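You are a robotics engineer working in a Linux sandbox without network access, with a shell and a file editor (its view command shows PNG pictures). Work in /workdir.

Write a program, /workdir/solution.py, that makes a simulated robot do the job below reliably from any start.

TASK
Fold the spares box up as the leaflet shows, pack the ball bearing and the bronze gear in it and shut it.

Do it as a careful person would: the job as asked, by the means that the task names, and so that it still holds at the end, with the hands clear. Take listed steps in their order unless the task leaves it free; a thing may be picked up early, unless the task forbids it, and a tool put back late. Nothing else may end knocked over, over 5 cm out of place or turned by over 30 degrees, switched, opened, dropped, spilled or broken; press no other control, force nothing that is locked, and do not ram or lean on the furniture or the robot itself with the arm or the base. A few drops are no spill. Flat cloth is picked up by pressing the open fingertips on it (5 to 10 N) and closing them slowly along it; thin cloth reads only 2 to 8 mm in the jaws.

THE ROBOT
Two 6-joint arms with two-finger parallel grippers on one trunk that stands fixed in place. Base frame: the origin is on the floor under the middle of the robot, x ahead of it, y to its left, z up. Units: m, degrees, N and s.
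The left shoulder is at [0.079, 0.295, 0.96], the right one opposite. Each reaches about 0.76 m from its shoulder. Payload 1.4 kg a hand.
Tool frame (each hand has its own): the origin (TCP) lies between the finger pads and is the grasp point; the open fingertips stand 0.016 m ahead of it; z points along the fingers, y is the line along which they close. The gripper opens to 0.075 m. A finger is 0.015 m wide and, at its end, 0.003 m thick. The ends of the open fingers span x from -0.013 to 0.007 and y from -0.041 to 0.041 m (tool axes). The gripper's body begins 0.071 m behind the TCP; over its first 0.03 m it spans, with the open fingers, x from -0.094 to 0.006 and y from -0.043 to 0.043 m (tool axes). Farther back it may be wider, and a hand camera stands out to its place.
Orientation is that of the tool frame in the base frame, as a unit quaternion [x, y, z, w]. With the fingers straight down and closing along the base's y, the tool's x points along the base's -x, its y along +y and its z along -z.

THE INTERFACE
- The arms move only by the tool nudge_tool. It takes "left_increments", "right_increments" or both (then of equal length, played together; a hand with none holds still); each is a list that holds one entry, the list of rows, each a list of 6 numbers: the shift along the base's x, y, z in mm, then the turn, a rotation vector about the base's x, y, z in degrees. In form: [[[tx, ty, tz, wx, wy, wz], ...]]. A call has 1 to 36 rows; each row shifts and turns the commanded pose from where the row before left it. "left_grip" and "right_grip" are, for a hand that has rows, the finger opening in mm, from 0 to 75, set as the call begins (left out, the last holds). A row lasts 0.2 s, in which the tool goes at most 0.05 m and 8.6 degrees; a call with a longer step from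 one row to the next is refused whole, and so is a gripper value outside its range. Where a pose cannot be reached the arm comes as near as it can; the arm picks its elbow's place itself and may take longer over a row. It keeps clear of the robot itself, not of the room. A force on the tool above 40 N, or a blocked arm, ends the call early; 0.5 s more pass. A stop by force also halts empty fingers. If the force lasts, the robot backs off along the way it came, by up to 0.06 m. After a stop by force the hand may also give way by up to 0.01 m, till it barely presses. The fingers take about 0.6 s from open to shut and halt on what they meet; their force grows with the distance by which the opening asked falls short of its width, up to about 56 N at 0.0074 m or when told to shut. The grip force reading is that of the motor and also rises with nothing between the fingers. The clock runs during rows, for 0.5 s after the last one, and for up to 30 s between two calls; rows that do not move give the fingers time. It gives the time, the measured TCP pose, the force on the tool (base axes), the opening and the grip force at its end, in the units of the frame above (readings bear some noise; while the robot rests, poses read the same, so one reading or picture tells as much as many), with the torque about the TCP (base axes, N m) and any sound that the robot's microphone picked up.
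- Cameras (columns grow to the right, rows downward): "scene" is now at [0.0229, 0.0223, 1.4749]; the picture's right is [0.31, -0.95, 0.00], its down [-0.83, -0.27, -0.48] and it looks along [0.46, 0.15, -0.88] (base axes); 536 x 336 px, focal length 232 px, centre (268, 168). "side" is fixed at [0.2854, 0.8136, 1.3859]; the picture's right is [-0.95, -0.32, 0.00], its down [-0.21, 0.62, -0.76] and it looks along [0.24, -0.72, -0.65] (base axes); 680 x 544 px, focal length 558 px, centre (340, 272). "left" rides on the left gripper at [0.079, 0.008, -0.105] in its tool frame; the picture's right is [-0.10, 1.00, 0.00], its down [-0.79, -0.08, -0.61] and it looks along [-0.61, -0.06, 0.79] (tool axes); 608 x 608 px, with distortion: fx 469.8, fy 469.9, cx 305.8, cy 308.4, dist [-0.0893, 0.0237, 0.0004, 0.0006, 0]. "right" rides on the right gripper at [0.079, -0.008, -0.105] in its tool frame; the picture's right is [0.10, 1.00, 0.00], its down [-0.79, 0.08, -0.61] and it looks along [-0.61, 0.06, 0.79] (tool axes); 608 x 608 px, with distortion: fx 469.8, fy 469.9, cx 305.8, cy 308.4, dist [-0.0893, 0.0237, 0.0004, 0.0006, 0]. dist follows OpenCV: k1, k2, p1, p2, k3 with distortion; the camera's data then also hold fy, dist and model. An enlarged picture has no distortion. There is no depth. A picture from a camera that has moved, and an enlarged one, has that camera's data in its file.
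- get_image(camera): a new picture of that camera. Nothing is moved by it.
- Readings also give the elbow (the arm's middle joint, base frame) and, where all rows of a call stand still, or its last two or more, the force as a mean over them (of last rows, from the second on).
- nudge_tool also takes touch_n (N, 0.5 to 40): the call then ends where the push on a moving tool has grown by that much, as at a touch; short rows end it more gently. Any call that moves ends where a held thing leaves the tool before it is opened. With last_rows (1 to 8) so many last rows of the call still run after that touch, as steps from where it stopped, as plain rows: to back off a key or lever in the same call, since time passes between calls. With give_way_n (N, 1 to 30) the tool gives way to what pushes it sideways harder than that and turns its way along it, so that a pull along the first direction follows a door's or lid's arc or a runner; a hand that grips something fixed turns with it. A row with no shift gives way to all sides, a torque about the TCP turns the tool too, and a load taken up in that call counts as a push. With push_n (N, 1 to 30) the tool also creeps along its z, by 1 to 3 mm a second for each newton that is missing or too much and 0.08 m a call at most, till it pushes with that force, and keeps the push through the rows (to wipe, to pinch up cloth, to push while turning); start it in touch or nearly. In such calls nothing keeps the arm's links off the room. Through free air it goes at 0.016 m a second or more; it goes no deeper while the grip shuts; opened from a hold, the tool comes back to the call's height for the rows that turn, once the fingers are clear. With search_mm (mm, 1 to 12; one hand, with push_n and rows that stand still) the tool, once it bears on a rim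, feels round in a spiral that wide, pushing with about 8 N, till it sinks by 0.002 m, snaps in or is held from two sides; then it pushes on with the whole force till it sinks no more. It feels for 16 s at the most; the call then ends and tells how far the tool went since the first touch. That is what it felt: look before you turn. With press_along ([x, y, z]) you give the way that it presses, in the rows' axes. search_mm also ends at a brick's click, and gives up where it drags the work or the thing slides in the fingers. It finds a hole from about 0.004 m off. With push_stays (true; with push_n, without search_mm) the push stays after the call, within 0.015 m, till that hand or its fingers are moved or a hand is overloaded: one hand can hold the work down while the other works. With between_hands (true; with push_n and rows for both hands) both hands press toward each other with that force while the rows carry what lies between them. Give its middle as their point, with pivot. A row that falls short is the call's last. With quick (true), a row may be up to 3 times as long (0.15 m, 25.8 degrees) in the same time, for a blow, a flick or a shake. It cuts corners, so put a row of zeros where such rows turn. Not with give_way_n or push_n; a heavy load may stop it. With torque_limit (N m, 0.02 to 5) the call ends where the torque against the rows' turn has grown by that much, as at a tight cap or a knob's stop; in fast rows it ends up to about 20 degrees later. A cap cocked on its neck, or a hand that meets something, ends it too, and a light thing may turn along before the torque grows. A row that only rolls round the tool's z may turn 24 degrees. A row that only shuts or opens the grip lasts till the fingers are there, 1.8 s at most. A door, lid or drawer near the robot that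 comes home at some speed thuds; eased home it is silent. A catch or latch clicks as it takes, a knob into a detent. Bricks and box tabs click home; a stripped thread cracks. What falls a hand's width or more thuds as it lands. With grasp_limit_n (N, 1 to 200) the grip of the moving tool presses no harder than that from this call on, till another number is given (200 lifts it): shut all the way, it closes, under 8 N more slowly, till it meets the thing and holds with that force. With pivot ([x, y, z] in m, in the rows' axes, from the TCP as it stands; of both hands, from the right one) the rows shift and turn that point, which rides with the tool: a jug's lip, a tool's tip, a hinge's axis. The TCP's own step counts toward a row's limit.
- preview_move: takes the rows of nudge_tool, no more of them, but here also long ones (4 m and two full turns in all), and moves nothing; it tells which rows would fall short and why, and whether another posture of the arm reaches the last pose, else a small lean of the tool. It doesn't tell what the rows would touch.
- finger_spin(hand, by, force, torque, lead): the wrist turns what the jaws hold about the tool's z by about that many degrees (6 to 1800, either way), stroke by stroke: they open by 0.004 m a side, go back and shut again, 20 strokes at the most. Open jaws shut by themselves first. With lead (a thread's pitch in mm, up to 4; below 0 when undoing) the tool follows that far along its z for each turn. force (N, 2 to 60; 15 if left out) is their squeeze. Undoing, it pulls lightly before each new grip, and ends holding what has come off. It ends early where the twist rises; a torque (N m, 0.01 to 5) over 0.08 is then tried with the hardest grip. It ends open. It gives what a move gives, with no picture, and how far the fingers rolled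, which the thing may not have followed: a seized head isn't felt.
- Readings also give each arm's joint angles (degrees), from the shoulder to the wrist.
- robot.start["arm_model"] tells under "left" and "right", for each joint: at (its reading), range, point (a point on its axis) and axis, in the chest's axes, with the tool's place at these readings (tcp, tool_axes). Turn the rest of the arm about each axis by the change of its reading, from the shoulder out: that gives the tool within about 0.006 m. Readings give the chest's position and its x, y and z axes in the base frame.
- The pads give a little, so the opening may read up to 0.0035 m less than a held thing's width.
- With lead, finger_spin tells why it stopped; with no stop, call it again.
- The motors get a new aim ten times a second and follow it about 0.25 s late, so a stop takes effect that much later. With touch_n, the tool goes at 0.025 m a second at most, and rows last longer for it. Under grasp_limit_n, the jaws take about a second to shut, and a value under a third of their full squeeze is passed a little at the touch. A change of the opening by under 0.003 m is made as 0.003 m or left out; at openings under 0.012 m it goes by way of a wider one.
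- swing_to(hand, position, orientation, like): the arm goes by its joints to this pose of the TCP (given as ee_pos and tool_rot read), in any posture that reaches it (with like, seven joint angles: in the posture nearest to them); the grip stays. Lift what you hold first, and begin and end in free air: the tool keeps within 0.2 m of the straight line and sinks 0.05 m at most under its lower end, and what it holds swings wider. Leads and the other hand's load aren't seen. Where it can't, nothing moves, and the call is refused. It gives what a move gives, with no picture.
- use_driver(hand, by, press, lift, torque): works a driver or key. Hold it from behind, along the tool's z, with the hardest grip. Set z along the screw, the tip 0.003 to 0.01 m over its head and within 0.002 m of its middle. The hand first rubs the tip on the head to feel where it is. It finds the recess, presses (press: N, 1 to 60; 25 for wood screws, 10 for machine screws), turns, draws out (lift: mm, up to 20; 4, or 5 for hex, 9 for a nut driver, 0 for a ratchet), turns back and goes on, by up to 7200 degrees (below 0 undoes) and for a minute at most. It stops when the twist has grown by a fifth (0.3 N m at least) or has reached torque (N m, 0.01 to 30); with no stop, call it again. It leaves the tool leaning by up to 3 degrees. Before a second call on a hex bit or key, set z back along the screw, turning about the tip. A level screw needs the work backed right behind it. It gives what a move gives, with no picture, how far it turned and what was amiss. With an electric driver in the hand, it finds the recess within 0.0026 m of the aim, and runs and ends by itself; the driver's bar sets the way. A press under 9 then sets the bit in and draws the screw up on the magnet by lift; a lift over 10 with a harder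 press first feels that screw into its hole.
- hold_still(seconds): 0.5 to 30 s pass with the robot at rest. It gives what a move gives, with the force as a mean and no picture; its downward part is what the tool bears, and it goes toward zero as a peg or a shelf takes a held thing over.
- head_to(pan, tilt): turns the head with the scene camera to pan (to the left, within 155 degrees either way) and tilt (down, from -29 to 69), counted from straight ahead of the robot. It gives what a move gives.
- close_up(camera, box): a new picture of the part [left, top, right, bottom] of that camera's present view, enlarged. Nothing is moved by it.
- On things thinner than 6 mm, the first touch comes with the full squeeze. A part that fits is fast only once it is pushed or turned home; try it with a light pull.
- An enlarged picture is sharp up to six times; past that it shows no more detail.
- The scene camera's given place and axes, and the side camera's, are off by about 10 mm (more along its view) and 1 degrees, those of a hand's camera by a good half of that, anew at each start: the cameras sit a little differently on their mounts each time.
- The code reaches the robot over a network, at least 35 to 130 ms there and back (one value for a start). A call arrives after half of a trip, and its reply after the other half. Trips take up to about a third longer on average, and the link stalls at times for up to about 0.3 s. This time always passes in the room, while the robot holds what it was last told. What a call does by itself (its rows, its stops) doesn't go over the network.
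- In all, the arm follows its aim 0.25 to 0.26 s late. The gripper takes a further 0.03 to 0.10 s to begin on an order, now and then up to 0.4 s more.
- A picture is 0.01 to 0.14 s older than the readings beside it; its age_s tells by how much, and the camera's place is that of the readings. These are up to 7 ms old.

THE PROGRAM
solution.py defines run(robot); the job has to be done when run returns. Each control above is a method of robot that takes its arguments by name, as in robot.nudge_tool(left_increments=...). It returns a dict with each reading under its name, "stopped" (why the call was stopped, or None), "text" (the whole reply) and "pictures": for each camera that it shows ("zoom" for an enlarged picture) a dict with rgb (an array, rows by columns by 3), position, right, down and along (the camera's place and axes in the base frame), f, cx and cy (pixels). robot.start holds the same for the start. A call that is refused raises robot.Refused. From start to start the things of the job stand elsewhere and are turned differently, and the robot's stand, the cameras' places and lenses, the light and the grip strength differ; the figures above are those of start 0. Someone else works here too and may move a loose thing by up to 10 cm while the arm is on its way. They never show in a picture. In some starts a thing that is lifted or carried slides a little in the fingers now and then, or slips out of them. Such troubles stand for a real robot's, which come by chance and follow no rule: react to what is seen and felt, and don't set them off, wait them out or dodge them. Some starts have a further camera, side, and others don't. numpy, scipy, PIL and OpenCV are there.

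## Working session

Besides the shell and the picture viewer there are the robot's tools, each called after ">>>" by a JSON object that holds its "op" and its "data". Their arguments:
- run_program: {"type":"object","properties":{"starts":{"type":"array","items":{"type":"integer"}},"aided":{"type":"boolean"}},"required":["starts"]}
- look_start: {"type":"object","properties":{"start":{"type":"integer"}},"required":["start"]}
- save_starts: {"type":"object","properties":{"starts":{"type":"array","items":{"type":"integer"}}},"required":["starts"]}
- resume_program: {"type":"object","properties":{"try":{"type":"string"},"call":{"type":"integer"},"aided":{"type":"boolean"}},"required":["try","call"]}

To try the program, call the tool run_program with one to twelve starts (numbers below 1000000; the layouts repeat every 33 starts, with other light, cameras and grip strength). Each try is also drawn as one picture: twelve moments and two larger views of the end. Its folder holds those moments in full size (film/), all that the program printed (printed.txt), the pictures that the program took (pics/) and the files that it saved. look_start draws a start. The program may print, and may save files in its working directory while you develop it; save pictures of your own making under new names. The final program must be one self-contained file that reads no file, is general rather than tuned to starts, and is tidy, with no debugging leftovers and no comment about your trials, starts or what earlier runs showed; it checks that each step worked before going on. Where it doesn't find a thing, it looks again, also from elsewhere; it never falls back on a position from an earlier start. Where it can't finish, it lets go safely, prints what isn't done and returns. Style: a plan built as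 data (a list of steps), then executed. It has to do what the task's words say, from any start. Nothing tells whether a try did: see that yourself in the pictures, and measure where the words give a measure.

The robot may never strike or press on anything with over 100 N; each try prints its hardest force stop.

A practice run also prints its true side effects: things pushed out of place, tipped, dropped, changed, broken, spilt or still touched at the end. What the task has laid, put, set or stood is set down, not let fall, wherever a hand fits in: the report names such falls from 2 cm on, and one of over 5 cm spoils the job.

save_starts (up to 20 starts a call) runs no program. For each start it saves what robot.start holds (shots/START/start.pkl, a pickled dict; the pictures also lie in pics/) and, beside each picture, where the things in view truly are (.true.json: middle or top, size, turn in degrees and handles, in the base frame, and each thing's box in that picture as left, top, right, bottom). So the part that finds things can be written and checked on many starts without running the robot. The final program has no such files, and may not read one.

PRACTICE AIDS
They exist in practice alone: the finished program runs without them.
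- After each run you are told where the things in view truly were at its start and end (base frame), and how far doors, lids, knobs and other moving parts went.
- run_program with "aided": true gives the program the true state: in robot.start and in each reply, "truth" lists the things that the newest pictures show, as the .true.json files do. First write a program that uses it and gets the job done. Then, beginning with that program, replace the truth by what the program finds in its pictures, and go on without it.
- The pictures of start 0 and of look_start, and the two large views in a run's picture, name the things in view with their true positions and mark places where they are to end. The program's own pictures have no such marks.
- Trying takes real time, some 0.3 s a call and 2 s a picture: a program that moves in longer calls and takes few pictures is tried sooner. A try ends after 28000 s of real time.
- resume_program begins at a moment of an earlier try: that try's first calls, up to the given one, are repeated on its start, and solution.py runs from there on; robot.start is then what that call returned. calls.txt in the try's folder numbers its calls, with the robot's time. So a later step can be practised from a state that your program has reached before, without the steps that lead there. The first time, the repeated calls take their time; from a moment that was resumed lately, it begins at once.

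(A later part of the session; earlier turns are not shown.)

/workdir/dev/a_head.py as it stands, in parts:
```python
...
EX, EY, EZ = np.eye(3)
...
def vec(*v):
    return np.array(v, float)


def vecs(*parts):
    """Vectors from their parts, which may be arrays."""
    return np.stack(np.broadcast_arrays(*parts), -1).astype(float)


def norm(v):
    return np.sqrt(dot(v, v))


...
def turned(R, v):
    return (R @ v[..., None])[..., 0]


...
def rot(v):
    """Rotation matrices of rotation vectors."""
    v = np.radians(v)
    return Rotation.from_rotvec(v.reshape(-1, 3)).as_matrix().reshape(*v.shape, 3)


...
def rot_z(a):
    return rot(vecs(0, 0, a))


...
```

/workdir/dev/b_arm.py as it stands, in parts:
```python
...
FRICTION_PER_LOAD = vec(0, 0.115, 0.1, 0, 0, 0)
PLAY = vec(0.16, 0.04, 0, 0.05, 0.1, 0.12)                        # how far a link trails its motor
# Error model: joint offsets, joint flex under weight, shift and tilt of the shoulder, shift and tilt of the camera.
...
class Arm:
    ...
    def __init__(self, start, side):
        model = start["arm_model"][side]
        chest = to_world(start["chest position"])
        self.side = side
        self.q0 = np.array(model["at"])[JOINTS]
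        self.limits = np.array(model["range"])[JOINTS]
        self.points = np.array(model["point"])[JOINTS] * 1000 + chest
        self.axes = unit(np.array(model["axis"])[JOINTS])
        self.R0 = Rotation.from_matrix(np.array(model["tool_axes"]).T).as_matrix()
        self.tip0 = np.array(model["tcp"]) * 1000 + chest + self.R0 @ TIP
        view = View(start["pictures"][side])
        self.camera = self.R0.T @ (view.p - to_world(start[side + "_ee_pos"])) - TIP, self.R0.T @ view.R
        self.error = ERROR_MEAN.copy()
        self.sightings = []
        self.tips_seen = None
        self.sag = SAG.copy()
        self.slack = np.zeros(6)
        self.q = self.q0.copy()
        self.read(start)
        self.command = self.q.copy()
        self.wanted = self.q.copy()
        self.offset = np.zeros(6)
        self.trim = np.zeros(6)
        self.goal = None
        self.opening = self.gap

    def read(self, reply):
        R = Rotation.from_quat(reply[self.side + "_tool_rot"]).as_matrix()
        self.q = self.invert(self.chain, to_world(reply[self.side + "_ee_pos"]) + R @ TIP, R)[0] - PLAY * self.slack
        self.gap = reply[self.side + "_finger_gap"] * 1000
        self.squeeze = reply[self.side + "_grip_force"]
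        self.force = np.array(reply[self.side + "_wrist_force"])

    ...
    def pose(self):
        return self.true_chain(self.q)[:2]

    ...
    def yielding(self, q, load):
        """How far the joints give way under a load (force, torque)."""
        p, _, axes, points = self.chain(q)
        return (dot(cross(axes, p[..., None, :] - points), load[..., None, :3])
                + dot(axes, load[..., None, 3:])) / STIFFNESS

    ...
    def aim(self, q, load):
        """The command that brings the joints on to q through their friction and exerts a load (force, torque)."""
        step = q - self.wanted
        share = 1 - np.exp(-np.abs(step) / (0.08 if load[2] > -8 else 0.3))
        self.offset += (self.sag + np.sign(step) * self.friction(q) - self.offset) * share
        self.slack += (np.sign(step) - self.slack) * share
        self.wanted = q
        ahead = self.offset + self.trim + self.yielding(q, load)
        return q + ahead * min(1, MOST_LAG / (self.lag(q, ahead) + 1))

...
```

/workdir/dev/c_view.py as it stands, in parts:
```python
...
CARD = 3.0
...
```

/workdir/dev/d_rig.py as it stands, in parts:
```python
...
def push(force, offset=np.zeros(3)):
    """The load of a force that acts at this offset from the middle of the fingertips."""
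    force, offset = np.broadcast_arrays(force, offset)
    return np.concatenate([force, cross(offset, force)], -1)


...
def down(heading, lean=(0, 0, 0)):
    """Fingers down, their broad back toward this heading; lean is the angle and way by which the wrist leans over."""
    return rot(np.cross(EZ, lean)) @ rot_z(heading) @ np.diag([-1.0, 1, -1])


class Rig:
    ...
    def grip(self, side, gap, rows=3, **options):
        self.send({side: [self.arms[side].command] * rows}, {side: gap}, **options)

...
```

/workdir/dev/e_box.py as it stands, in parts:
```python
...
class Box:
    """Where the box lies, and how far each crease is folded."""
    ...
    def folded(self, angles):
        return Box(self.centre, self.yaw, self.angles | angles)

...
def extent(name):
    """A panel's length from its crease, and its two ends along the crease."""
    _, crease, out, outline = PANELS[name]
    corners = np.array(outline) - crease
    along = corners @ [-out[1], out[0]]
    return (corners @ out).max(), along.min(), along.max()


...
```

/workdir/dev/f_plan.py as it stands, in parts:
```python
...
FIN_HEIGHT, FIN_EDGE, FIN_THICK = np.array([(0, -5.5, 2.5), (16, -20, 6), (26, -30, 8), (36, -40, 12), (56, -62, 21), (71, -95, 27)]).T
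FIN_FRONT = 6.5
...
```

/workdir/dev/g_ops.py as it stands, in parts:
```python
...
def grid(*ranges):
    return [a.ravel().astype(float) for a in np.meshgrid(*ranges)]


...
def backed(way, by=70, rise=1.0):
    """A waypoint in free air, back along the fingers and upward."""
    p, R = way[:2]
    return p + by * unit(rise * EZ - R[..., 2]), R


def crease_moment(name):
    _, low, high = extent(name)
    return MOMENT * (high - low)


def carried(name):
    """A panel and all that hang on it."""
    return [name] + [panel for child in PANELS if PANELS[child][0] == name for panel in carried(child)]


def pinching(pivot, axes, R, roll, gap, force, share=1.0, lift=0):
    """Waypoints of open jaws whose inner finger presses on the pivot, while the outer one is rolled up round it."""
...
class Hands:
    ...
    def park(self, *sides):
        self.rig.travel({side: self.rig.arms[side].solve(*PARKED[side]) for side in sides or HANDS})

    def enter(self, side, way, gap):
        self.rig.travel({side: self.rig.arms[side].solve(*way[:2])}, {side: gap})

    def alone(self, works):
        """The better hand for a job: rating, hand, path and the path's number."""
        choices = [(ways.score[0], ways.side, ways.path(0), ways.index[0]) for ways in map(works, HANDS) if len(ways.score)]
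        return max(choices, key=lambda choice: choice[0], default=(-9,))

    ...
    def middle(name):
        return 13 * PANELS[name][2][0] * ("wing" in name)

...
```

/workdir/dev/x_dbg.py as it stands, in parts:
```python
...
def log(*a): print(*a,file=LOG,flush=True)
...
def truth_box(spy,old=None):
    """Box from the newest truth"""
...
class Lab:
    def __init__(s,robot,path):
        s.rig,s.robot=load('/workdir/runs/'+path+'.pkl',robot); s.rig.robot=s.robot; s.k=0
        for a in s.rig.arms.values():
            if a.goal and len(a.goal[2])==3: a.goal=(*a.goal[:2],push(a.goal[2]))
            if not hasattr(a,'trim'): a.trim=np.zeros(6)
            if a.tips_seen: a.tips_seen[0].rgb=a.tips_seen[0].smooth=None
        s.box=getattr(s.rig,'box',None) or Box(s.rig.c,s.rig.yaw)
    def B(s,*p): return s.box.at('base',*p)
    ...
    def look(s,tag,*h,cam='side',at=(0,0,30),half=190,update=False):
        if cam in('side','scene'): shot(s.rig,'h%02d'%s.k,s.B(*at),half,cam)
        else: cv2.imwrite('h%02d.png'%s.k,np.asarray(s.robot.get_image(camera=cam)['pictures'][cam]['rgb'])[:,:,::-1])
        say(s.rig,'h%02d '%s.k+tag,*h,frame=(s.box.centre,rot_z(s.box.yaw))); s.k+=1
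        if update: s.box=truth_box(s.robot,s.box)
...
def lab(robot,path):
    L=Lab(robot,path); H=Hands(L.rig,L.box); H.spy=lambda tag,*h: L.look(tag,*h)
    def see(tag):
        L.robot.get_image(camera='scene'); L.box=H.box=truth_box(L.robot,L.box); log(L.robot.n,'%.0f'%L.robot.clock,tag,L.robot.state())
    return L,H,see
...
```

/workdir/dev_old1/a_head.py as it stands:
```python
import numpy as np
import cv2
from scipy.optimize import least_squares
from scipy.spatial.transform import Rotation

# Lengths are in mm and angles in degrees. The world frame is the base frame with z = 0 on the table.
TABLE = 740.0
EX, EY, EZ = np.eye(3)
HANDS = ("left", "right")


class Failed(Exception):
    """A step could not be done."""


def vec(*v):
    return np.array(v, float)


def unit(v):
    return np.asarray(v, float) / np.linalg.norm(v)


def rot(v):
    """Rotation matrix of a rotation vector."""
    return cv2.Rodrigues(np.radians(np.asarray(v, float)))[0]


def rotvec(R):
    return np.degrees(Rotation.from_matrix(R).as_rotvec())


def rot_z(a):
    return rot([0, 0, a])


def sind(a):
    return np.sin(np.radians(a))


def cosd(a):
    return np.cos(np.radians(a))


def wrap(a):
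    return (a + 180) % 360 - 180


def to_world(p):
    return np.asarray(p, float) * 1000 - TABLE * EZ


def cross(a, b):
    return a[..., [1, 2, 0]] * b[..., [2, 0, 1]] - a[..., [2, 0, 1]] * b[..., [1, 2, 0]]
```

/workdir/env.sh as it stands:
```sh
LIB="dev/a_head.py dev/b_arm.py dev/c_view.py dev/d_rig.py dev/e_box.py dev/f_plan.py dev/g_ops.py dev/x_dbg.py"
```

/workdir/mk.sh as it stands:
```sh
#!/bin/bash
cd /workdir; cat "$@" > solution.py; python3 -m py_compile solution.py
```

```bash
cd /workdir; . ./env.sh; cat > dev/h4.py <<'E'
def probe(self,name,S=10,A=(1,),top=40,F=19,H=2.5,strokes=7):
    rig=self.rig
    crease="wall top" if name=="inner wall" else name
    length=48.6 if name=="inner wall" else extent(name)[0]
    origin,axes=self.box.crease(crease)
    s,heading,lean=grid((0,) if name=="inner wall" else (0,22,-22),(90,-90),np.arange(-24,25,6))
    level=axes@rot(vecs(lean,0,0))@rot_z(heading)@down(0); pivots=origin+vecs(0,s+self.middle(name),CARD/2)@axes.T
    press=lambda roll: np.interp(roll,(10,40),(F,13))
    def works(h):
        ways=[pinching(pivots,axes,level,r,length,press(r)) for r in(0,top/2,top)]
        boxes=[self.box.folded({name:t}) for t in(0,0,top/2,top,top/2)]
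        return self.ways(h,[backed(ways[0])]+ways+[backed(ways[0],80)],(60,length,length,length,60),boxes,carried(name),merit=1.2-np.abs(lean)/60-np.abs(s)/200,keep=1)
    c=self.alone(works)
    if c[0]<0: log('no way',name,c[0]); return
    score,side,path,i=c
    log('probe',name,side,'score %.2f lean %d s %d'%(score,lean[i],s[i]),'S',S,'A',A)
    arm,pivot,level=rig.arms[side],pivots[i],level[i]; trace=[]
    def at(roll,gap,share=1.0,lift=0,force=None,rise=0):
        p,R,load=pinching(pivot+rise*EZ,axes,level,roll,gap,press(roll) if force is None else force,share,lift)
        return p,R,load+push(-H*lift/4.6*axes[:,0])
    def go(*stages,look=True,**o):
        nonlocal pivot
        rig.go(side,*[at(*st) for st in stages],**o)
        p,R=arm.pose(); y=R[:,1]*np.sign(R[:,1]@axes[:,0]); finger=p-y*arm.gap/2
        pivot=pivot+axes[:,0]*((finger-pivot)@axes[:,0])
        t='r%.0f g%.1f S%.0f F%.0f'%(np.degrees(np.arcsin(y[2])),arm.gap,arm.squeeze,arm.force[2])
        if look:
            rig.robot.get_image(camera='scene')
            if 'spares box '+name not in rig.robot.fresh: rig.robot.get_image(camera=side)
            b=self.box=truth_box(rig.robot,self.box)
            t+=' th%.0f%s a%.1f'%(b.angles[name]+b.angles['wall top']*(name=='inner wall'),'' if 'spares box '+name in rig.robot.fresh else '?',(b.crease(crease)[0]-finger)@axes[:,0])
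        trace.append(t)
    self.enter(side,path[0],60)
    for k in range(strokes):
        a0=A[min(k,len(A)-1)]; g0=min(length+a0+7,75); low=-np.degrees(3/(length+a0+2))
        pivot=pivots[i]+axes[:,0]*((self.box.crease(crease)[0]-pivots[i])@axes[:,0]-a0)
        rig.go(side,at(low,g0,force=0,rise=4),within=1.5,grip=g0)
        go((low*0.85,g0,0.5,0,0),(low*0.85,g0,0.55),speed=12,look=False)
        go((low,g0-8,0.55),grip=0,rest=4,grasp_limit_n=S)
        if arm.gap<25: log('   ',' | '.join(trace)); break
        r=30 if k==0 else top
        go((3,arm.gap,1,1),(11,arm.gap,1,4.6),(r/2+5,arm.gap,1,4.6),speed=40)
        go((r,arm.gap,1,4.6),speed=40)
        go((r,min(arm.gap+20,70),1,0,0,3),(r/2,70,1,0,0,8),grip=70)
        log('   ',' | '.join(trace)); trace=[]
    go((0,arm.gap+10,1,0,0,3),grip=60)
    rig.go(side,path[-1]); self.park(side)
def run(robot):
    L,H,see=lab(robot,'017_start6/drag')
    H.park(); see('start')
    for name,kw in(('right side',dict(S=10,A=(1,))),('inner wall',dict(S=10,A=(1,),top=30,strokes=3)),('left lid wing',dict(S=10,A=(1,1,20))),('left side',dict(S=10,A=(1,1,20),top=30))):
        try: probe(H,name,**kw); see('')
        except Failed as e: log('FAILED',e); L.look('f'); H.park()
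    L.look('end')
E
./mk.sh $LIB dev/h4.py
```

```text
(no output)
```

>>> {"op": "resume_program", "data": {"try": "017_start6", "call": 62, "aided": true}}

```text
start 6: the program ran to its end; ended at 289 s after 123 calls; force stops 2, the hardest at 40 N; side effects: none; picture: runs/043_start6/film.png
truly, at the start (base frame, m): spares box middle [0.448, 0.044, 0.741], turned -16.0 degrees; ball bearing middle [0.58, -0.178, 0.749], turned -97.0 degrees; spares box inside top [0.449, 0.046, 0.743], turned -16.0 degrees; bronze gear middle [0.361, -0.182, 0.748], turned 30.0 degrees; spares box left side middle [0.353, 0.072, 0.741], turned to 0.0 degrees (shut 90.0, open 0.0); spares box left back ear middle [0.382, 0.167, 0.741], turned to 0.0 degrees (shut 90.0, open 0.0); spares box inner wall middle [0.406, -0.101, 0.741], turned to 0.0 degrees (shut 90.0, open 0.0); spares box left front ear middle [0.325, -0.026, 0.741], turned to -0.0 degrees (shut 90.0, open 0.0); spares box wall top middle [0.413, -0.076, 0.741], turned to -0.0 degrees (shut 90.0, open 0.0); spares box front wall middle [0.42, -0.051, 0.741], turned to -0.0 degrees (shut 90.0, open 0.0); spares box back wall middle [0.477, 0.139, 0.741], turned to -0.0 degrees (shut 90.0, open 0.0); spares box left lid wing middle [0.419, 0.257, 0.741], turned to 0.0 degrees (shut 90.0, open 0.0); spares box right front ear middle [0.515, -0.082, 0.741], turned to -0.0 degrees (shut 90.0, open 0.0); spares box lid middle [0.503, 0.229, 0.741], turned to 0.0 degrees (shut 90.0, open 0.0); spares box right side middle [0.544, 0.016, 0.741], turned to 0.0 degrees (shut 90.0, open 0.0); spares box right back ear middle [0.571, 0.111, 0.741], turned to 0.0 degrees (shut 90.0, open 0.0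)
truly, at the end (base frame, m): spares box middle [0.403, 0.142, 0.741], turned -18.0 degrees; ball bearing middle [0.58, -0.178, 0.749], turned -97.0 degrees; spares box inside top [0.404, 0.143, 0.743], turned -18.0 degrees; bronze gear middle [0.361, -0.182, 0.748], turned 30.0 degrees; spares box left back ear middle [0.34, 0.266, 0.745], turned to 0.3 degrees (shut 90.0, open 0.0); spares box left lid wing middle [0.379, 0.356, 0.742], turned to 0.3 degrees (shut 90.0, open 0.0); spares box left side middle [0.309, 0.172, 0.745], turned to 8.7 degrees (shut 90.0, open 0.0); spares box back wall middle [0.434, 0.236, 0.742], turned to 0.1 degrees (shut 90.0, open 0.0); spares box lid middle [0.463, 0.326, 0.742], turned to -0.1 degrees (shut 90.0, open 0.0); spares box lid flap middle [0.49, 0.411, 0.742], turned to 0.1 degrees (shut 90.0, open 0.0); spares box left front ear middle [0.278, 0.075, 0.745], turned to 0.3 degrees (shut 90.0, open 0.0); priming bung middle [0.33, 0.605, 0.756], turned -90.0 degrees; spares box right lid wing middle [0.548, 0.301, 0.742], turned to 0.1 degrees (shut 90.0, open 0.0); spares box right back ear middle [0.526, 0.206, 0.749], turned to 0.2 degrees (shut 90.0, open 0.0); spares box front wall middle [0.373, 0.047, 0.742], turned to 0.6 degrees (shut 90.0, open 0.0); spares box right side middle [0.496, 0.112, 0.749], turned to 20.6 degrees (shut 90.0, open 0.0)
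truly, parts that move: spares box left side turns from 90 (shut) to 0 (open) degrees: 0 at the start, 0 to 32.8 on the way, 8.7 at the end; spares box left back ear turns from 90 (shut) to 0 (open) degrees: 0 at the start, 0 to 0.3 on the way, 0.3 at the end; spares box inner wall turns from 90 (shut) to 0 (open) degrees: 0 at the start, 0 to 27.2 on the way, 7.6 at the end; spares box left front ear turns from 90 (shut) to 0 (open) degrees: -0 at the start, -0 to 0.3 on the way, 0.3 at the end; spares box wall top turns from 90 (shut) to 0 (open) degrees: -0 at the start, -0 to 15.6 on the way, 1.5 at the end; spares box front wall turns from 90 (shut) to 0 (open) degrees: -0 at the start, -0.7 to 0.9 on the way, 0.6 at the end; spares box back wall turns from 90 (shut) to 0 (open) degrees: -0 at the start, -0 to 1.9 on the way, 0.1 at the end; spares box left lid wing turns from 90 (shut) to 0 (open) degrees: 0 at the start, 0 to 0.3 on the way, 0.3 at the end
```

```bash
cd /workdir; cat $(ls -d runs/* | tail -1)/log.txt
```

```text
64 107 start box [409, 123, 1] -19.0
probe right side left score 1.06 lean -6 s 0 S 10 A (1,)
    r-3 g52.8 S0 F14 | r-3 g44.1 S6 F15 th1 a0.8 | r19 g41.0 S7 F14 th23 a3.5 | r28 g20.9 S0 F11 th5 a2.8 | r15 g69.5 S0 F1 th6 a-6.3
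   ## STOPPED stopped in row 6 (left hand): the arm was blocked (hand on something outside); the commanded pose is now the measured one
FAILED a move was stopped: stopped in row 6 (left hand): the arm was blocked (hand on something outside); the commanded pose is now the measured one
 83 136.2 h00 f box [397, 129, 1] -20.0 RS 48
probe inner wall left score 1.22 lean 0 s 0 S 10 A (1,)
    r-3 g55.9 S0 F24 | r-3 g50.9 S6 F25 th1 a-0.2 | r19 g47.9 S6 F15 th25 a1.4 | r29 g45.2 S8 F14 th36 a-0.3 | r15 g70.3 S0 F1 th6 a-1.1
    r-3 g57.0 S0 F26 | r-3 g48.3 S12 F23 th5 a-0.7 | r19 g47.5 S6 F15 th30 a1.5 | r29 g44.5 S9 F11 th40 a-0.3 | r14 g69.5 S0 F1 th8 a-3.0
    r-3 g56.2 S0 F22 | r-3 g49.8 S13 F20 th8 a1.2 | r19 g48.6 S7 F16 th34 a3.5 | r29 g42.9 S7 F11 th42 a-1.6 | r14 g69.9 S0 F0 th9 a-1.7
138 214  box [399, 135, 2] -21.0 RS 21 FW -1 TOP 1? IW 8?
probe left lid wing left score 0.66 lean -24 s 22 S 10 A (1, 1, 20)
   ## STOPPED stopped in row 8 (left hand): the force on the tool passed its limit at 40 N (the readings are from after the stop); the commanded pose is now the measured one
FAILED a move was stopped: stopped in row 8 (left hand): the force on the tool passed its limit at 40 N (the readings are from after the stop); the commanded pose is now the measured one
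149 232.5 h01 f box [400, 140, 2] -21.0 RS 21 TOP 1? IW 8?
probe left side left score 1.20 lean 0 s 0 S 10 A (1, 1, 20)
    r-3 g53.2 S0 F26 | r-4 g41.8 S8 F22 th0 a-5.1 | r19 g41.8 S8 F21 th23 a-1.1 | r29 g41.8 S7 F18 th33 a0.5 | r15 g69.5 S0 F-2 th10 a-0.7
    r-3 g53.2 S0 F25 | r-3 g48.6 S7 F26 th6 a-7.0 | r16 g16.0 S0 F15 th6 a-5.0 | r28 g0.0 S0 F18 th6 a-2.7 | r15 g70.3 S0 F-1 th9 a-4.2
   ## STOPPED stopped in row 8 (left hand): the force on the tool passed its limit at 40 N (the readings are from after the stop); the commanded pose is now the measured one
FAILED a move was stopped: stopped in row 8 (left hand): the force on the tool passed its limit at 40 N (the readings are from after the stop); the commanded pose is now the measured one
183 284.3 h02 f box [403, 142, 1] -18.0 RS 21 LS 9 FW 1 TOP 2 IW 8
185 289.2 h03 end box [403, 142, 1] -18.0 RS 21 LS 9 FW 1 TOP 2 IW 8?
```

```bash
cd /workdir; sed -n '76,84p;138,150p;174,184p' runs/043_start6/calls.txt | tr '\n' ';'; ./M 2 0.8 0 1 2 3
```

```text
76 127.0 s nudge_tool;77 129.6 s nudge_tool;78 131.7 s nudge_tool;79 131.8 s get_image;80 133.9 s nudge_tool;81 134.0 s get_image;82 136.2 s nudge_tool;83 136.3 s close_up;84 141.3 s nudge_tool;138 214.0 s get_image;139 218.8 s nudge_tool;140 220.6 s nudge_tool;141 221.8 s nudge_tool;142 222.9 s nudge_tool;143 224.1 s nudge_tool;144 225.2 s nudge_tool;145 226.4 s nudge_tool;146 227.5 s nudge_tool;147 230.1 s nudge_tool;148 232.5 s nudge_tool;149 232.6 s close_up;150 237.4 s nudge_tool;174 272.5 s nudge_tool;175 272.6 s get_image;176 275.2 s nudge_tool;177 275.2 s get_image;178 277.0 s nudge_tool;179 278.1 s nudge_tool;180 279.3 s nudge_tool;181 281.8 s nudge_tool;182 284.3 s nudge_tool;183 284.4 s close_up;184 289.2 s nudge_tool;
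```

View /tmp/m.png

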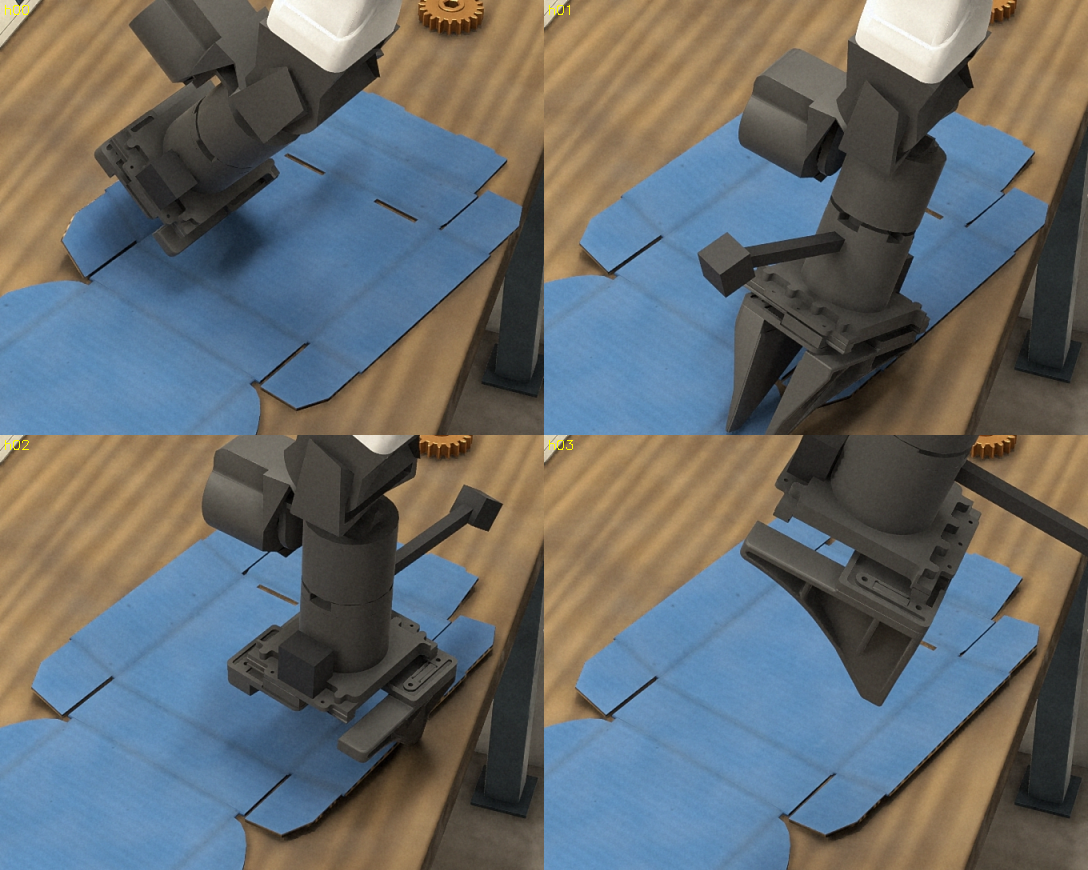

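```bash
cd /workdir; . ./env.sh; python3 - <<'E'
s=open('dev/b_arm.py').read()
s=s.replace("""        step = q - self.wanted
        share = 1 - np.exp(-np.abs(step) / (0.08 if load[2] > -8 else 0.3))
""","""        give = self.yielding(q, load)
        step = q - self.wanted + LINK_FLEX * (give - self.give)
        share = 1 - np.exp(-np.abs(step) / (0.08 if load[2] > -8 else 0.3))
""")
s=s.replace("""        self.wanted = q
        ahead = self.offset + self.trim + self.yielding(q, load)
""","""        self.wanted, self.give = q, give
        ahead = self.offset + self.trim + give
""")
s=s.replace("        self.trim = np.zeros(6)\n","        self.trim = np.zeros(6)\n        self.give = np.zeros(6)\n")
s=s.replace("PLAY = vec(","LINK_FLEX = 0.1                                                   # share of a joint's yielding that its link adds\nPLAY = vec(")
open('dev/b_arm.py','w').write(s)
s=open('dev/x_dbg.py').read()
s=s.replace("            if not hasattr(a,'trim'): a.trim=np.zeros(6)\n","            if not hasattr(a,'trim'): a.trim=np.zeros(6)\n            if not hasattr(a,'give'): a.give=np.zeros(6)\n")
open('dev/x_dbg.py','w').write(s)
E
cat > dev/h5.py <<'E'
def grasping(box,name,s,level,x,gap,theta,W,share=1.0,H=0,rise=0,f=None):
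    """hand rigid with the panel: inner finger x from the crease"""
    origin,axes=box.crease(name); length=extent(name)[0]-3*(name=='inner wall')
    low=-np.degrees(2.7/gap)
    turn=rot(-theta*axes[:,1]); R=turn@rot(-low*axes[:,1])@level
    corner=R[...,0]*np.where(R[...,2,:1]>0,FIN_EDGE[0],FIN_FRONT)
    lowest=turned(level,vecs(np.where(level[...,2,0]>0,FIN_EDGE[0],FIN_FRONT),0,0))[...,2:]
    centre=vecs((x+length)/2,s,0.1)@axes.T-lowest*EZ
    p=origin+centre@turn.T+rise*EZ
    across=R[...,1]*np.sign(R[...,1]@axes[:,0])[...,None]*gap/2
    if f is None: load=push(-W*EZ,corner+across*(1-2*share))
    else: load=push(-W*EZ-H*axes[:,0],origin+vecs(0,s,0)@axes.T+corner-(corner@EZ)[...,None]*EZ-p)+np.r_[0,0,0,-f*crease_moment(name)*axes[:,1]]
    return p,R,load
def probe(self,name,variants,top=15):
    rig=self.rig; length=extent(name)[0]-3*(name=='inner wall')
    origin,axes=self.box.crease(name)
    s,heading,lean=grid((0,) if name=="inner wall" else (0,22,-22),(90,-90),np.arange(-18,19,6)); s=s+self.middle(name)
    level=axes@rot(vecs(lean,0,0))@rot_z(heading)@down(0)
    def works(h):
        ways=[grasping(self.box,name,s,level,4,length,t,15,f=1) for t in(0,top/2,top)]
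        boxes=[self.box.folded({name:t}) for t in(0,0,top/2,top,top/2)]
        return self.ways(h,[backed(ways[0])]+ways+[backed(ways[0],80)],(60,length,length,length,60),boxes,carried(name),merit=1.2-np.abs(lean)/60-np.abs(s-self.middle(name))/200,keep=1)
    c=self.alone(works)
    if c[0]<0: log('no way',name,c[0]); return
    score,side,path,i=c
    log('probe',name,side,'score %.2f lean %d s %d'%(score,lean[i],s[i]))
    arm,s,level=rig.arms[side],s[i],level[i]
    def note(look=True):
        p,R=arm.pose(); y=R[:,1]*np.sign(R[:,1]@axes[:,0])
        t='r%.1f g%.1f S%.0f F%.0f'%(np.degrees(np.arcsin(y[2])),arm.gap,arm.squeeze,norm(arm.force))
        if look:
            rig.robot.get_image(camera='scene')
            if 'spares box '+name not in rig.robot.fresh: rig.robot.get_image(camera=side)
            b=self.box=truth_box(rig.robot,self.box)
            t+=' th%.1f%s'%(b.angles[name],'' if 'spares box '+name in rig.robot.fresh else '?')
        trace.append(t)
    self.enter(side,path[0],length+11)
    for v in variants:
        v={**dict(W=18,share=.5,lim=30,x=4.5,second=0,H=3,W2=14),**v}; trace=[]; x=v['x']; g0=length+11; g1=length-x; box=self.box.folded({name:0})
        at=lambda *a,**k: grasping(box,name,s,level,x,*a,**k)
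        try:
            rig.go(side,at(g0,0,0,rise=4),within=1.5,grip=g0)
            rig.go(side,at(g0,0,0),at(g0,0,v['W'],v['share']),speed=12); note(False)
            rig.go(side,at(g1,0,v['W'],v['share']),grip=g1-1+3.1*(v['second']>0),grasp_limit_n=v['lim']); note(False)
            if v['second']:
                rig.go(side,at(g1,1.5,v['W'],1),speed=30)
                rig.go(side,at(g1,1.5,v['W'],1),grip=g1-1,grasp_limit_n=v['second']); note()
            p,R=arm.pose(); shift=(p-arm.goal[0])@axes[:,0]; box=Box(box.centre+shift*axes[:,0],box.yaw)
            rig.go(side,at(g1,4,v['W'],f=.3,H=v['H']/2),at(g1,top,v['W2'],f=1,H=v['H']),speed=30); note()
            rig.go(side,at(g1,2,v['W2'],f=0),speed=30)
            rig.go(side,at(g1,0,0),at(g0,0,0,rise=7),grip=g0); note()
        except Failed as e:
            trace.append('FAILED '+str(e)[20:90]); rig.go(side,at(g0,0,0,rise=15),grip=g0); note()
        log({k:v[k] for k in('W','share','lim','x','second','H','W2')}.values(),' | '.join(trace))
    rig.go(side,path[-1]); self.park(side)
def run(robot):
    L,H,see=lab(robot,'017_start6/drag')
    H.park(); see('start')
    V=[{},dict(lim=200),dict(share=.7),dict(lim=12),dict(lim=15,share=.7),dict(second=30),dict(second=14),dict(H=0),dict(H=6)]
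    for name in('right side','lid flap','left side'):
        try: probe(H,name,V); see('')
        except Failed as e: log('FAILED',e); L.look('f'); H.park()
    L.look('end')
E
./mk.sh $LIB dev/h5.py
```

```text
(no output)
```

>>> {"op": "resume_program", "data": {"try": "017_start6", "call": 62, "aided": true}}

```text
start 6: the program ran to its end; ended at 598 s after 369 calls; force stops 2, the hardest at 40 N; side effects: none; picture: runs/044_start6/film.png
truly, at the start (base frame, m): spares box middle [0.448, 0.044, 0.741], turned -16.0 degrees; ball bearing middle [0.58, -0.178, 0.749], turned -97.0 degrees; spares box inside top [0.449, 0.046, 0.743], turned -16.0 degrees; bronze gear middle [0.361, -0.182, 0.748], turned 30.0 degrees; spares box left side middle [0.353, 0.072, 0.741], turned to 0.0 degrees (shut 90.0, open 0.0); spares box left back ear middle [0.382, 0.167, 0.741], turned to 0.0 degrees (shut 90.0, open 0.0); spares box inner wall middle [0.406, -0.101, 0.741], turned to 0.0 degrees (shut 90.0, open 0.0); spares box left front ear middle [0.325, -0.026, 0.741], turned to -0.0 degrees (shut 90.0, open 0.0); spares box wall top middle [0.413, -0.076, 0.741], turned to -0.0 degrees (shut 90.0, open 0.0); spares box front wall middle [0.42, -0.051, 0.741], turned to -0.0 degrees (shut 90.0, open 0.0); spares box back wall middle [0.477, 0.139, 0.741], turned to -0.0 degrees (shut 90.0, open 0.0); spares box left lid wing middle [0.419, 0.257, 0.741], turned to 0.0 degrees (shut 90.0, open 0.0); spares box right front ear middle [0.515, -0.082, 0.741], turned to -0.0 degrees (shut 90.0, open 0.0); spares box lid middle [0.503, 0.229, 0.741], turned to 0.0 degrees (shut 90.0, open 0.0); spares box right side middle [0.544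, 0.016, 0.741], turned to 0.0 degrees (shut 90.0, open 0.0); spares box right back ear middle [0.571, 0.111, 0.741], turned to 0.0 degrees (shut 90.0, open 0.0)
truly, at the end (base frame, m): spares box middle [0.417, 0.121, 0.741], turned -20.0 degrees; ball bearing middle [0.58, -0.178, 0.749], turned -97.0 degrees; spares box inside top [0.418, 0.122, 0.743], turned -20.0 degrees; bronze gear middle [0.361, -0.182, 0.748], turned 30.0 degrees; spares box left back ear middle [0.358, 0.247, 0.742], turned to 0.6 degrees (shut 90.0, open 0.0); spares box left lid wing middle [0.401, 0.335, 0.742], turned to 0.2 degrees (shut 90.0, open 0.0); spares box left side middle [0.324, 0.155, 0.742], turned to 1.1 degrees (shut 90.0, open 0.0); spares box lid middle [0.484, 0.302, 0.742], turned to -0.1 degrees (shut 90.0, open 0.0); spares box back wall middle [0.451, 0.214, 0.742], turned to 0.1 degrees (shut 90.0, open 0.0); spares box lid flap middle [0.515, 0.386, 0.742], turned to 1.0 degrees (shut 90.0, open 0.0); priming bung middle [0.33, 0.605, 0.756], turned -90.0 degrees; spares box left front ear middle [0.289, 0.059, 0.742], turned to 0.6 degrees (shut 90.0, open 0.0); spares box right lid wing middle [0.568, 0.274, 0.742], turned to 0.7 degrees (shut 90.0, open 0.0); spares box right back ear middle [0.544, 0.179, 0.742], turned to 0.8 degrees (shut 90.0, open 0.0); spares box inner wall middle [0.365, -0.021, 0.742], turned to -0.1 degrees (shut 90.0, open 0.0); black thumb nut middle [0.395, 0.635, 0.747], turned -90.0 degrees
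truly, parts that move: spares box left side turns from 90 (shut) to 0 (open) degrees: 0 at the start, -0.2 to 16 on the way, 1.1 at the end; spares box left back ear turns from 90 (shut) to 0 (open) degrees: 0 at the start, 0 to 0.6 on the way, 0.6 at the end; spares box inner wall turns from 90 (shut) to 0 (open) degrees: 0 at the start, -0.1 to 0 on the way, -0.1 at the end; spares box left front ear turns from 90 (shut) to 0 (open) degrees: -0 at the start, -0 to 0.6 on the way, 0.6 at the end; spares box wall top turns from 90 (shut) to 0 (open) degrees: -0 at the start, -0 to -0 on the way, -0 at the end; spares box front wall turns from 90 (shut) to 0 (open) degrees: -0 at the start, -0 to 0.7 on the way, 0.4 at the end; spares box back wall turns from 90 (shut) to 0 (open) degrees: -0 at the start, -0.1 to 0.1 on the way, 0.1 at the end; spares box left lid wing turns from 90 (shut) to 0 (open) degrees: 0 at the start, 0 to 0.2 on the way, 0.2 at the end
```

```bash
cd /workdir; cat $(ls -d runs/* | tail -1)/log.txt | sed 's/dict_values//'
```

```text
64 107 start box [409, 123, 1] -19.0
probe right side left score 0.47 lean -18 s -22
([18, 0.5, 30, 4.5, 0, 3, 14]) r-3.4 g55.9 S0 F21 | r-3.8 g40.3 S3 F20 | r10.8 g39.1 S0 F12 th0.0 | r-2.8 g56.2 S0 F5 th0.3
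   ## STOPPED stopped in row 2 (left hand): the force on the tool passed its limit at 40 N (the readings are from after the stop); the commanded pose is now the measured one
([18, 0.5, 200, 4.5, 0, 3, 14]) r-3.0 g56.2 S0 F21 | FAILED stopped in row 2 (left hand): the force on the tool passed its limit a | r-2.0 g56.2 S0 F4 th0.1
([18, 0.7, 30, 4.5, 0, 3, 14]) r-3.1 g55.9 S0 F21 | r-3.8 g40.7 S5 F20 | r9.7 g39.1 S0 F13 th0.0 | r-3.7 g56.2 S0 F5 th-0.3
([18, 0.5, 12, 4.5, 0, 3, 14]) r-3.2 g56.2 S0 F21 | r-3.5 g43.7 S12 F19 | r10.0 g38.0 S0 F14 th0.0 | r-3.5 g56.2 S0 F6 th-0.2
([18, 0.7, 15, 4.5, 0, 3, 14]) r-3.3 g55.9 S0 F21 | r-3.6 g43.3 S11 F19 | r8.9 g38.8 S0 F13 th0.0 | r-3.4 g55.9 S0 F4 th-0.2
([18, 0.5, 30, 4.5, 30, 3, 14]) r-3.3 g55.9 S0 F21 | r-4.1 g42.2 S0 F20 | r-1.9 g40.7 S8 F14 th0.1 | r10.3 g38.8 S0 F13 th0.0 | r-3.5 g55.9 S0 F4 th-0.2
([18, 0.5, 30, 4.5, 14, 3, 14]) r-3.3 g55.9 S0 F20 | r-3.9 g43.3 S2 F20 | r-1.8 g41.0 S5 F15 th0.1 | r10.4 g39.5 S0 F12 th0.1 | r-3.2 g55.9 S0 F5 th-0.2
([18, 0.5, 30, 4.5, 0, 0, 14]) r-3.7 g55.5 S0 F20 | r-4.0 g39.9 S3 F19 | r10.9 g39.1 S0 F11 th0.1 | r-3.2 g55.9 S0 F4 th0.0
([18, 0.5, 30, 4.5, 0, 6, 14]) r-3.4 g55.5 S0 F20 | r-3.9 g40.3 S5 F20 | r6.8 g38.8 S0 F14 th0.1 | r-3.1 g55.9 S0 F4 th-0.3
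178 259  box [415, 116, 2] -19.0 RBE 1 RFE 1?
probe lid flap left score 1.12 lean -6 s 0
([18, 0.5, 30, 4.5, 0, 3, 14]) r-2.3 g45.6 S0 F22 | r-4.7 g29.3 S4 F19 | r10.4 g28.1 S0 F10 th0.1 | r-2.0 g45.6 S0 F3 th1.2
([18, 0.5, 200, 4.5, 0, 3, 14]) r-3.2 g45.2 S0 F24 | r-4.5 g30.0 S4 F21 | r10.5 g28.9 S0 F13 th0.2 | r-2.7 g45.2 S0 F4 th-0.2
([18, 0.7, 30, 4.5, 0, 3, 14]) r-3.1 g45.2 S0 F24 | r-4.7 g30.0 S3 F21 | r10.3 g28.9 S0 F12 th0.1 | r-2.6 g45.2 S0 F4 th1.4
([18, 0.5, 12, 4.5, 0, 3, 14]) r-3.0 g45.2 S0 F25 | r-4.3 g32.3 S5 F19 | r10.0 g31.2 S10 F14 th15.8 | r-2.5 g45.2 S0 F3 th0.1
([18, 0.7, 15, 4.5, 0, 3, 14]) r-3.1 g45.2 S0 F23 | r-4.5 g30.4 S8 F21 | r9.9 g28.5 S0 F11 th0.1 | r-2.6 g46.0 S0 F5 th0.0
([18, 0.5, 30, 4.5, 30, 3, 14]) r-3.0 g45.6 S0 F24 | r-4.7 g32.3 S1 F21 | r-3.6 g31.9 S14 F17 th1.0 | r9.9 g31.9 S14 F14 th14.8 | r-2.4 g46.0 S0 F4 th0.4
([18, 0.5, 30, 4.5, 14, 3, 14]) r-2.9 g46.0 S0 F24 | r-4.6 g32.7 S1 F21 | r-3.5 g32.3 S14 F17 th1.5 | r9.9 g32.3 S13 F13 th15.2 | r-2.7 g45.2 S0 F4 th0.7
([18, 0.5, 30, 4.5, 0, 0, 14]) r-3.2 g45.2 S0 F25 | r-5.0 g28.9 S2 F23 | r11.0 g28.5 S0 F14 th0.3 | r-2.7 g45.2 S0 F4 th0.8
([18, 0.5, 30, 4.5, 0, 6, 14]) r-3.3 g44.8 S0 F24 | r-4.8 g29.6 S5 F21 | r6.1 g28.1 S0 F13 th0.1 | r-3.1 g45.2 S0 F4 th0.9
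297 417  box [404, 107, 1] -21.0 RBE 1 RFE 1? FLAP 1 RW 1
probe left side left score 1.22 lean 0 s 0
([18, 0.5, 30, 4.5, 0, 3, 14]) r-2.6 g55.9 S0 F28 | r-4.0 g40.3 S2 F22 | r9.7 g39.1 S0 F19 th0.0 | r-3.5 g55.9 S0 F2 th0.0
([18, 0.5, 200, 4.5, 0, 3, 14]) r-3.2 g55.5 S0 F29 | r-3.9 g39.5 S0 F21 | r9.2 g39.1 S0 F21 th0.1 | r-3.6 g55.9 S0 F1 th0.0
([18, 0.7, 30, 4.5, 0, 3, 14]) r-3.0 g55.5 S0 F27 | r-3.9 g39.1 S0 F23 | r9.5 g38.8 S0 F19 th0.1 | r-3.6 g56.2 S0 F2 th0.0
([18, 0.5, 12, 4.5, 0, 3, 14]) r-3.1 g55.9 S0 F28 | r-3.7 g42.6 S6 F23 | r9.8 g41.4 S11 F22 th13.5 | r-3.8 g56.2 S0 F2 th0.1
([18, 0.7, 15, 4.5, 0, 3, 14]) r-4.0 g55.9 S0 F28 | r-3.8 g40.3 S0 F22 | r9.8 g39.5 S0 F20 th0.1 | r-3.9 g56.2 S0 F2 th0.1
([18, 0.5, 30, 4.5, 30, 3, 14]) r-3.4 g56.2 S0 F28 | r-3.5 g44.1 S4 F22 | r-2.5 g43.3 S22 F26 th1.4 | r10.6 g42.2 S16 F21 th14.5 | r-4.0 g55.9 S0 F1 th0.2
([18, 0.5, 30, 4.5, 14, 3, 14]) r-3.5 g55.9 S0 F30 | r-3.9 g42.2 S1 F23 | r-2.2 g41.8 S15 F26 th0.2 | r10.2 g38.8 S0 F20 th0.1 | r-4.2 g55.9 S0 F1 th-0.2
   ## STOPPED stopped in row 2 (left hand): the force on the tool passed its limit at 40 N (the readings are from after the stop); the commanded pose is now the measured one
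([18, 0.5, 30, 4.5, 0, 0, 14]) r-2.1 g55.5 S0 F29 | FAILED stopped in row 2 (left hand): the force on the tool passed its limit a | r-2.3 g55.5 S0 F1 th0.2
([18, 0.5, 30, 4.5, 0, 6, 14]) r-2.3 g55.5 S0 F27 | r-3.4 g41.4 S12 F19 | r11.3 g41.4 S12 F19 th16.0 | r-2.5 g56.2 S0 F2 th1.1
430 598  box [417, 121, 1] -20.0 LS 1 RBE 1 LBE 1 RFE 1? LFE 1 FLAP 1 RW 1
431 597.6 h00 end box [417, 121, 1] -20.0 LS 1 RBE 1 LBE 1 RFE 1? LFE 1 FLAP 1 RW 1
```

```bash
cd /workdir; . ./env.sh; python3 - <<'E'
s=open('dev/h5.py').read()
a=s.index("        v={**dict"); b=s.index("            p,R=arm.pose(); shift")
s=s[:a]+'''        v={**dict(W1=10,W=20,share=.85,x=4.5,H=3,W2=15,step=3.05),**v}; trace=[]; x=v['x']; g0=length+11; g1=length-x; box=self.box.folded({name:0})
        at=lambda *a,**k: grasping(box,name,s,level,x,*a,**k)
        try:
            rig.go(side,at(g0,0,0,rise=4),within=1.5,grip=g0,grasp_limit_n=200)
            rig.go(side,at(g0,0,0),at(g0,0,v['W1'],.4),speed=12)
            rig.go(side,at(g1,0,v['W1'],.4),grip=g1+.5); note(False)
            p,R=arm.pose(); shift=(p-arm.goal[0])@axes[:,0]; box=Box(box.centre+shift*axes[:,0],box.yaw)
            rig.go(side,at(g1,0,v['W'],v['share']),speed=12); note(False)
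            rig.grip(side,g1+.5-v['step'],rows=2); note(False)
'''+s[b:]
s=s.replace("('W','share','lim','x','second','H','W2')","('W1','W','share','x','H','W2','step')")
s=s.replace("(0,22,-22),(90,-90),np.arange(-18,19,6))","(0,22,-22),(90,-90),LEAN)")
s=s.replace("def probe(self,name,variants,top=15)","def probe(self,name,variants,LEAN,top=15)")
a=s.index("    V=[")
s=s[:a]+'''    V=[{},dict(share=.7),dict(share=1),dict(W=16,W2=13),dict(W1=6),dict(W=24,share=.75),dict(H=0),{}]
    for name,lean in(('right side',(0,6,-6)),('lid flap',(12,-12)),('left side',(0,))):
        try: probe(H,name,V,lean); see('')
        except Failed as e: log('FAILED',e); L.look('f'); H.park()
    L.look('end')
'''
s=s.replace("if c[0]<0: log","if c[0]<-5: log").replace("boxes,carried(name),merit","boxes,carried(name),merit").replace("level,4,length,t,15,f=1)","level,4,length,t,12,f=1)")
open('dev/h5.py','w').write(s)
E
./mk.sh $LIB dev/h5.py
```

```text
(no output)
```

>>> {"op": "resume_program", "data": {"try": "017_start6", "call": 62, "aided": true}}

```text
start 6: the program ran to its end; ended at 516 s after 301 calls; force stops 1, the hardest at 40 N; side effects: none; picture: runs/045_start6/film.png
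truly, at the start (base frame, m): spares box middle [0.448, 0.044, 0.741], turned -16.0 degrees; ball bearing middle [0.58, -0.178, 0.749], turned -97.0 degrees; spares box inside top [0.449, 0.046, 0.743], turned -16.0 degrees; bronze gear middle [0.361, -0.182, 0.748], turned 30.0 degrees; spares box left side middle [0.353, 0.072, 0.741], turned to 0.0 degrees (shut 90.0, open 0.0); spares box left back ear middle [0.382, 0.167, 0.741], turned to 0.0 degrees (shut 90.0, open 0.0); spares box inner wall middle [0.406, -0.101, 0.741], turned to 0.0 degrees (shut 90.0, open 0.0); spares box left front ear middle [0.325, -0.026, 0.741], turned to -0.0 degrees (shut 90.0, open 0.0); spares box wall top middle [0.413, -0.076, 0.741], turned to -0.0 degrees (shut 90.0, open 0.0); spares box front wall middle [0.42, -0.051, 0.741], turned to -0.0 degrees (shut 90.0, open 0.0); spares box back wall middle [0.477, 0.139, 0.741], turned to -0.0 degrees (shut 90.0, open 0.0); spares box left lid wing middle [0.419, 0.257, 0.741], turned to 0.0 degrees (shut 90.0, open 0.0); spares box right front ear middle [0.515, -0.082, 0.741], turned to -0.0 degrees (shut 90.0, open 0.0); spares box lid middle [0.503, 0.229, 0.741], turned to 0.0 degrees (shut 90.0, open 0.0); spares box right side middle [0.544, 0.016, 0.741], turned to 0.0 degrees (shut 90.0, open 0.0); spares box right back ear middle [0.571, 0.111, 0.741], turned to 0.0 degrees (shut 90.0, open 0.0)
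truly, at the end (base frame, m): spares box middle [0.437, 0.097, 0.741], turned -18.0 degrees; ball bearing middle [0.58, -0.178, 0.749], turned -97.0 degrees; spares box inside top [0.438, 0.099, 0.743], turned -18.0 degrees; bronze gear middle [0.361, -0.182, 0.748], turned 30.0 degrees; spares box left lid wing middle [0.411, 0.311, 0.742], turned to 0.2 degrees (shut 90.0, open 0.0); spares box left back ear middle [0.373, 0.221, 0.743], turned to 0.5 degrees (shut 90.0, open 0.0); spares box left side middle [0.343, 0.127, 0.743], turned to 3.8 degrees (shut 90.0, open 0.0); spares box lid middle [0.495, 0.281, 0.742], turned to -0.1 degrees (shut 90.0, open 0.0); spares box back wall middle [0.467, 0.192, 0.742], turned to 0.1 degrees (shut 90.0, open 0.0); spares box lid flap middle [0.522, 0.367, 0.741], turned to 0.0 degrees (shut 90.0, open 0.0); priming bung middle [0.33, 0.605, 0.756], turned -90.0 degrees; spares box inner wall middle [0.392, -0.047, 0.743], turned to -0.1 degrees (shut 90.0, open 0.0); spares box left front ear middle [0.312, 0.03, 0.743], turned to 0.5 degrees (shut 90.0, open 0.0); spares box right lid wing middle [0.581, 0.257, 0.742], turned to 0.4 degrees (shut 90.0, open 0.0); spares box wall top middle [0.399, -0.022, 0.742], turned to -0.1 degrees (shut 90.0, open 0.0); black thumb nut middle [0.395, 0.635, 0.747], turned -90.0 degrees
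truly, parts that move: spares box left side turns from 90 (shut) to 0 (open) degrees: 0 at the start, 0 to 19.1 on the way, 3.8 at the end; spares box left back ear turns from 90 (shut) to 0 (open) degrees: 0 at the start, 0 to 0.7 on the way, 0.5 at the end; spares box inner wall turns from 90 (shut) to 0 (open) degrees: 0 at the start, -0.1 to 0 on the way, -0.1 at the end; spares box left front ear turns from 90 (shut) to 0 (open) degrees: -0 at the start, -0 to 0.7 on the way, 0.5 at the end; spares box wall top turns from 90 (shut) to 0 (open) degrees: -0 at the start, -0.1 to -0 on the way, -0.1 at the end; spares box front wall turns from 90 (shut) to 0 (open) degrees: -0 at the start, -0 to 1 on the way, 0.9 at the end; spares box back wall turns from 90 (shut) to 0 (open) degrees: -0 at the start, -0.2 to 0.2 on the way, 0.1 at the end; spares box left lid wing turns from 90 (shut) to 0 (open) degrees: 0 at the start, 0 to 0.3 on the way, 0.2 at the end
```

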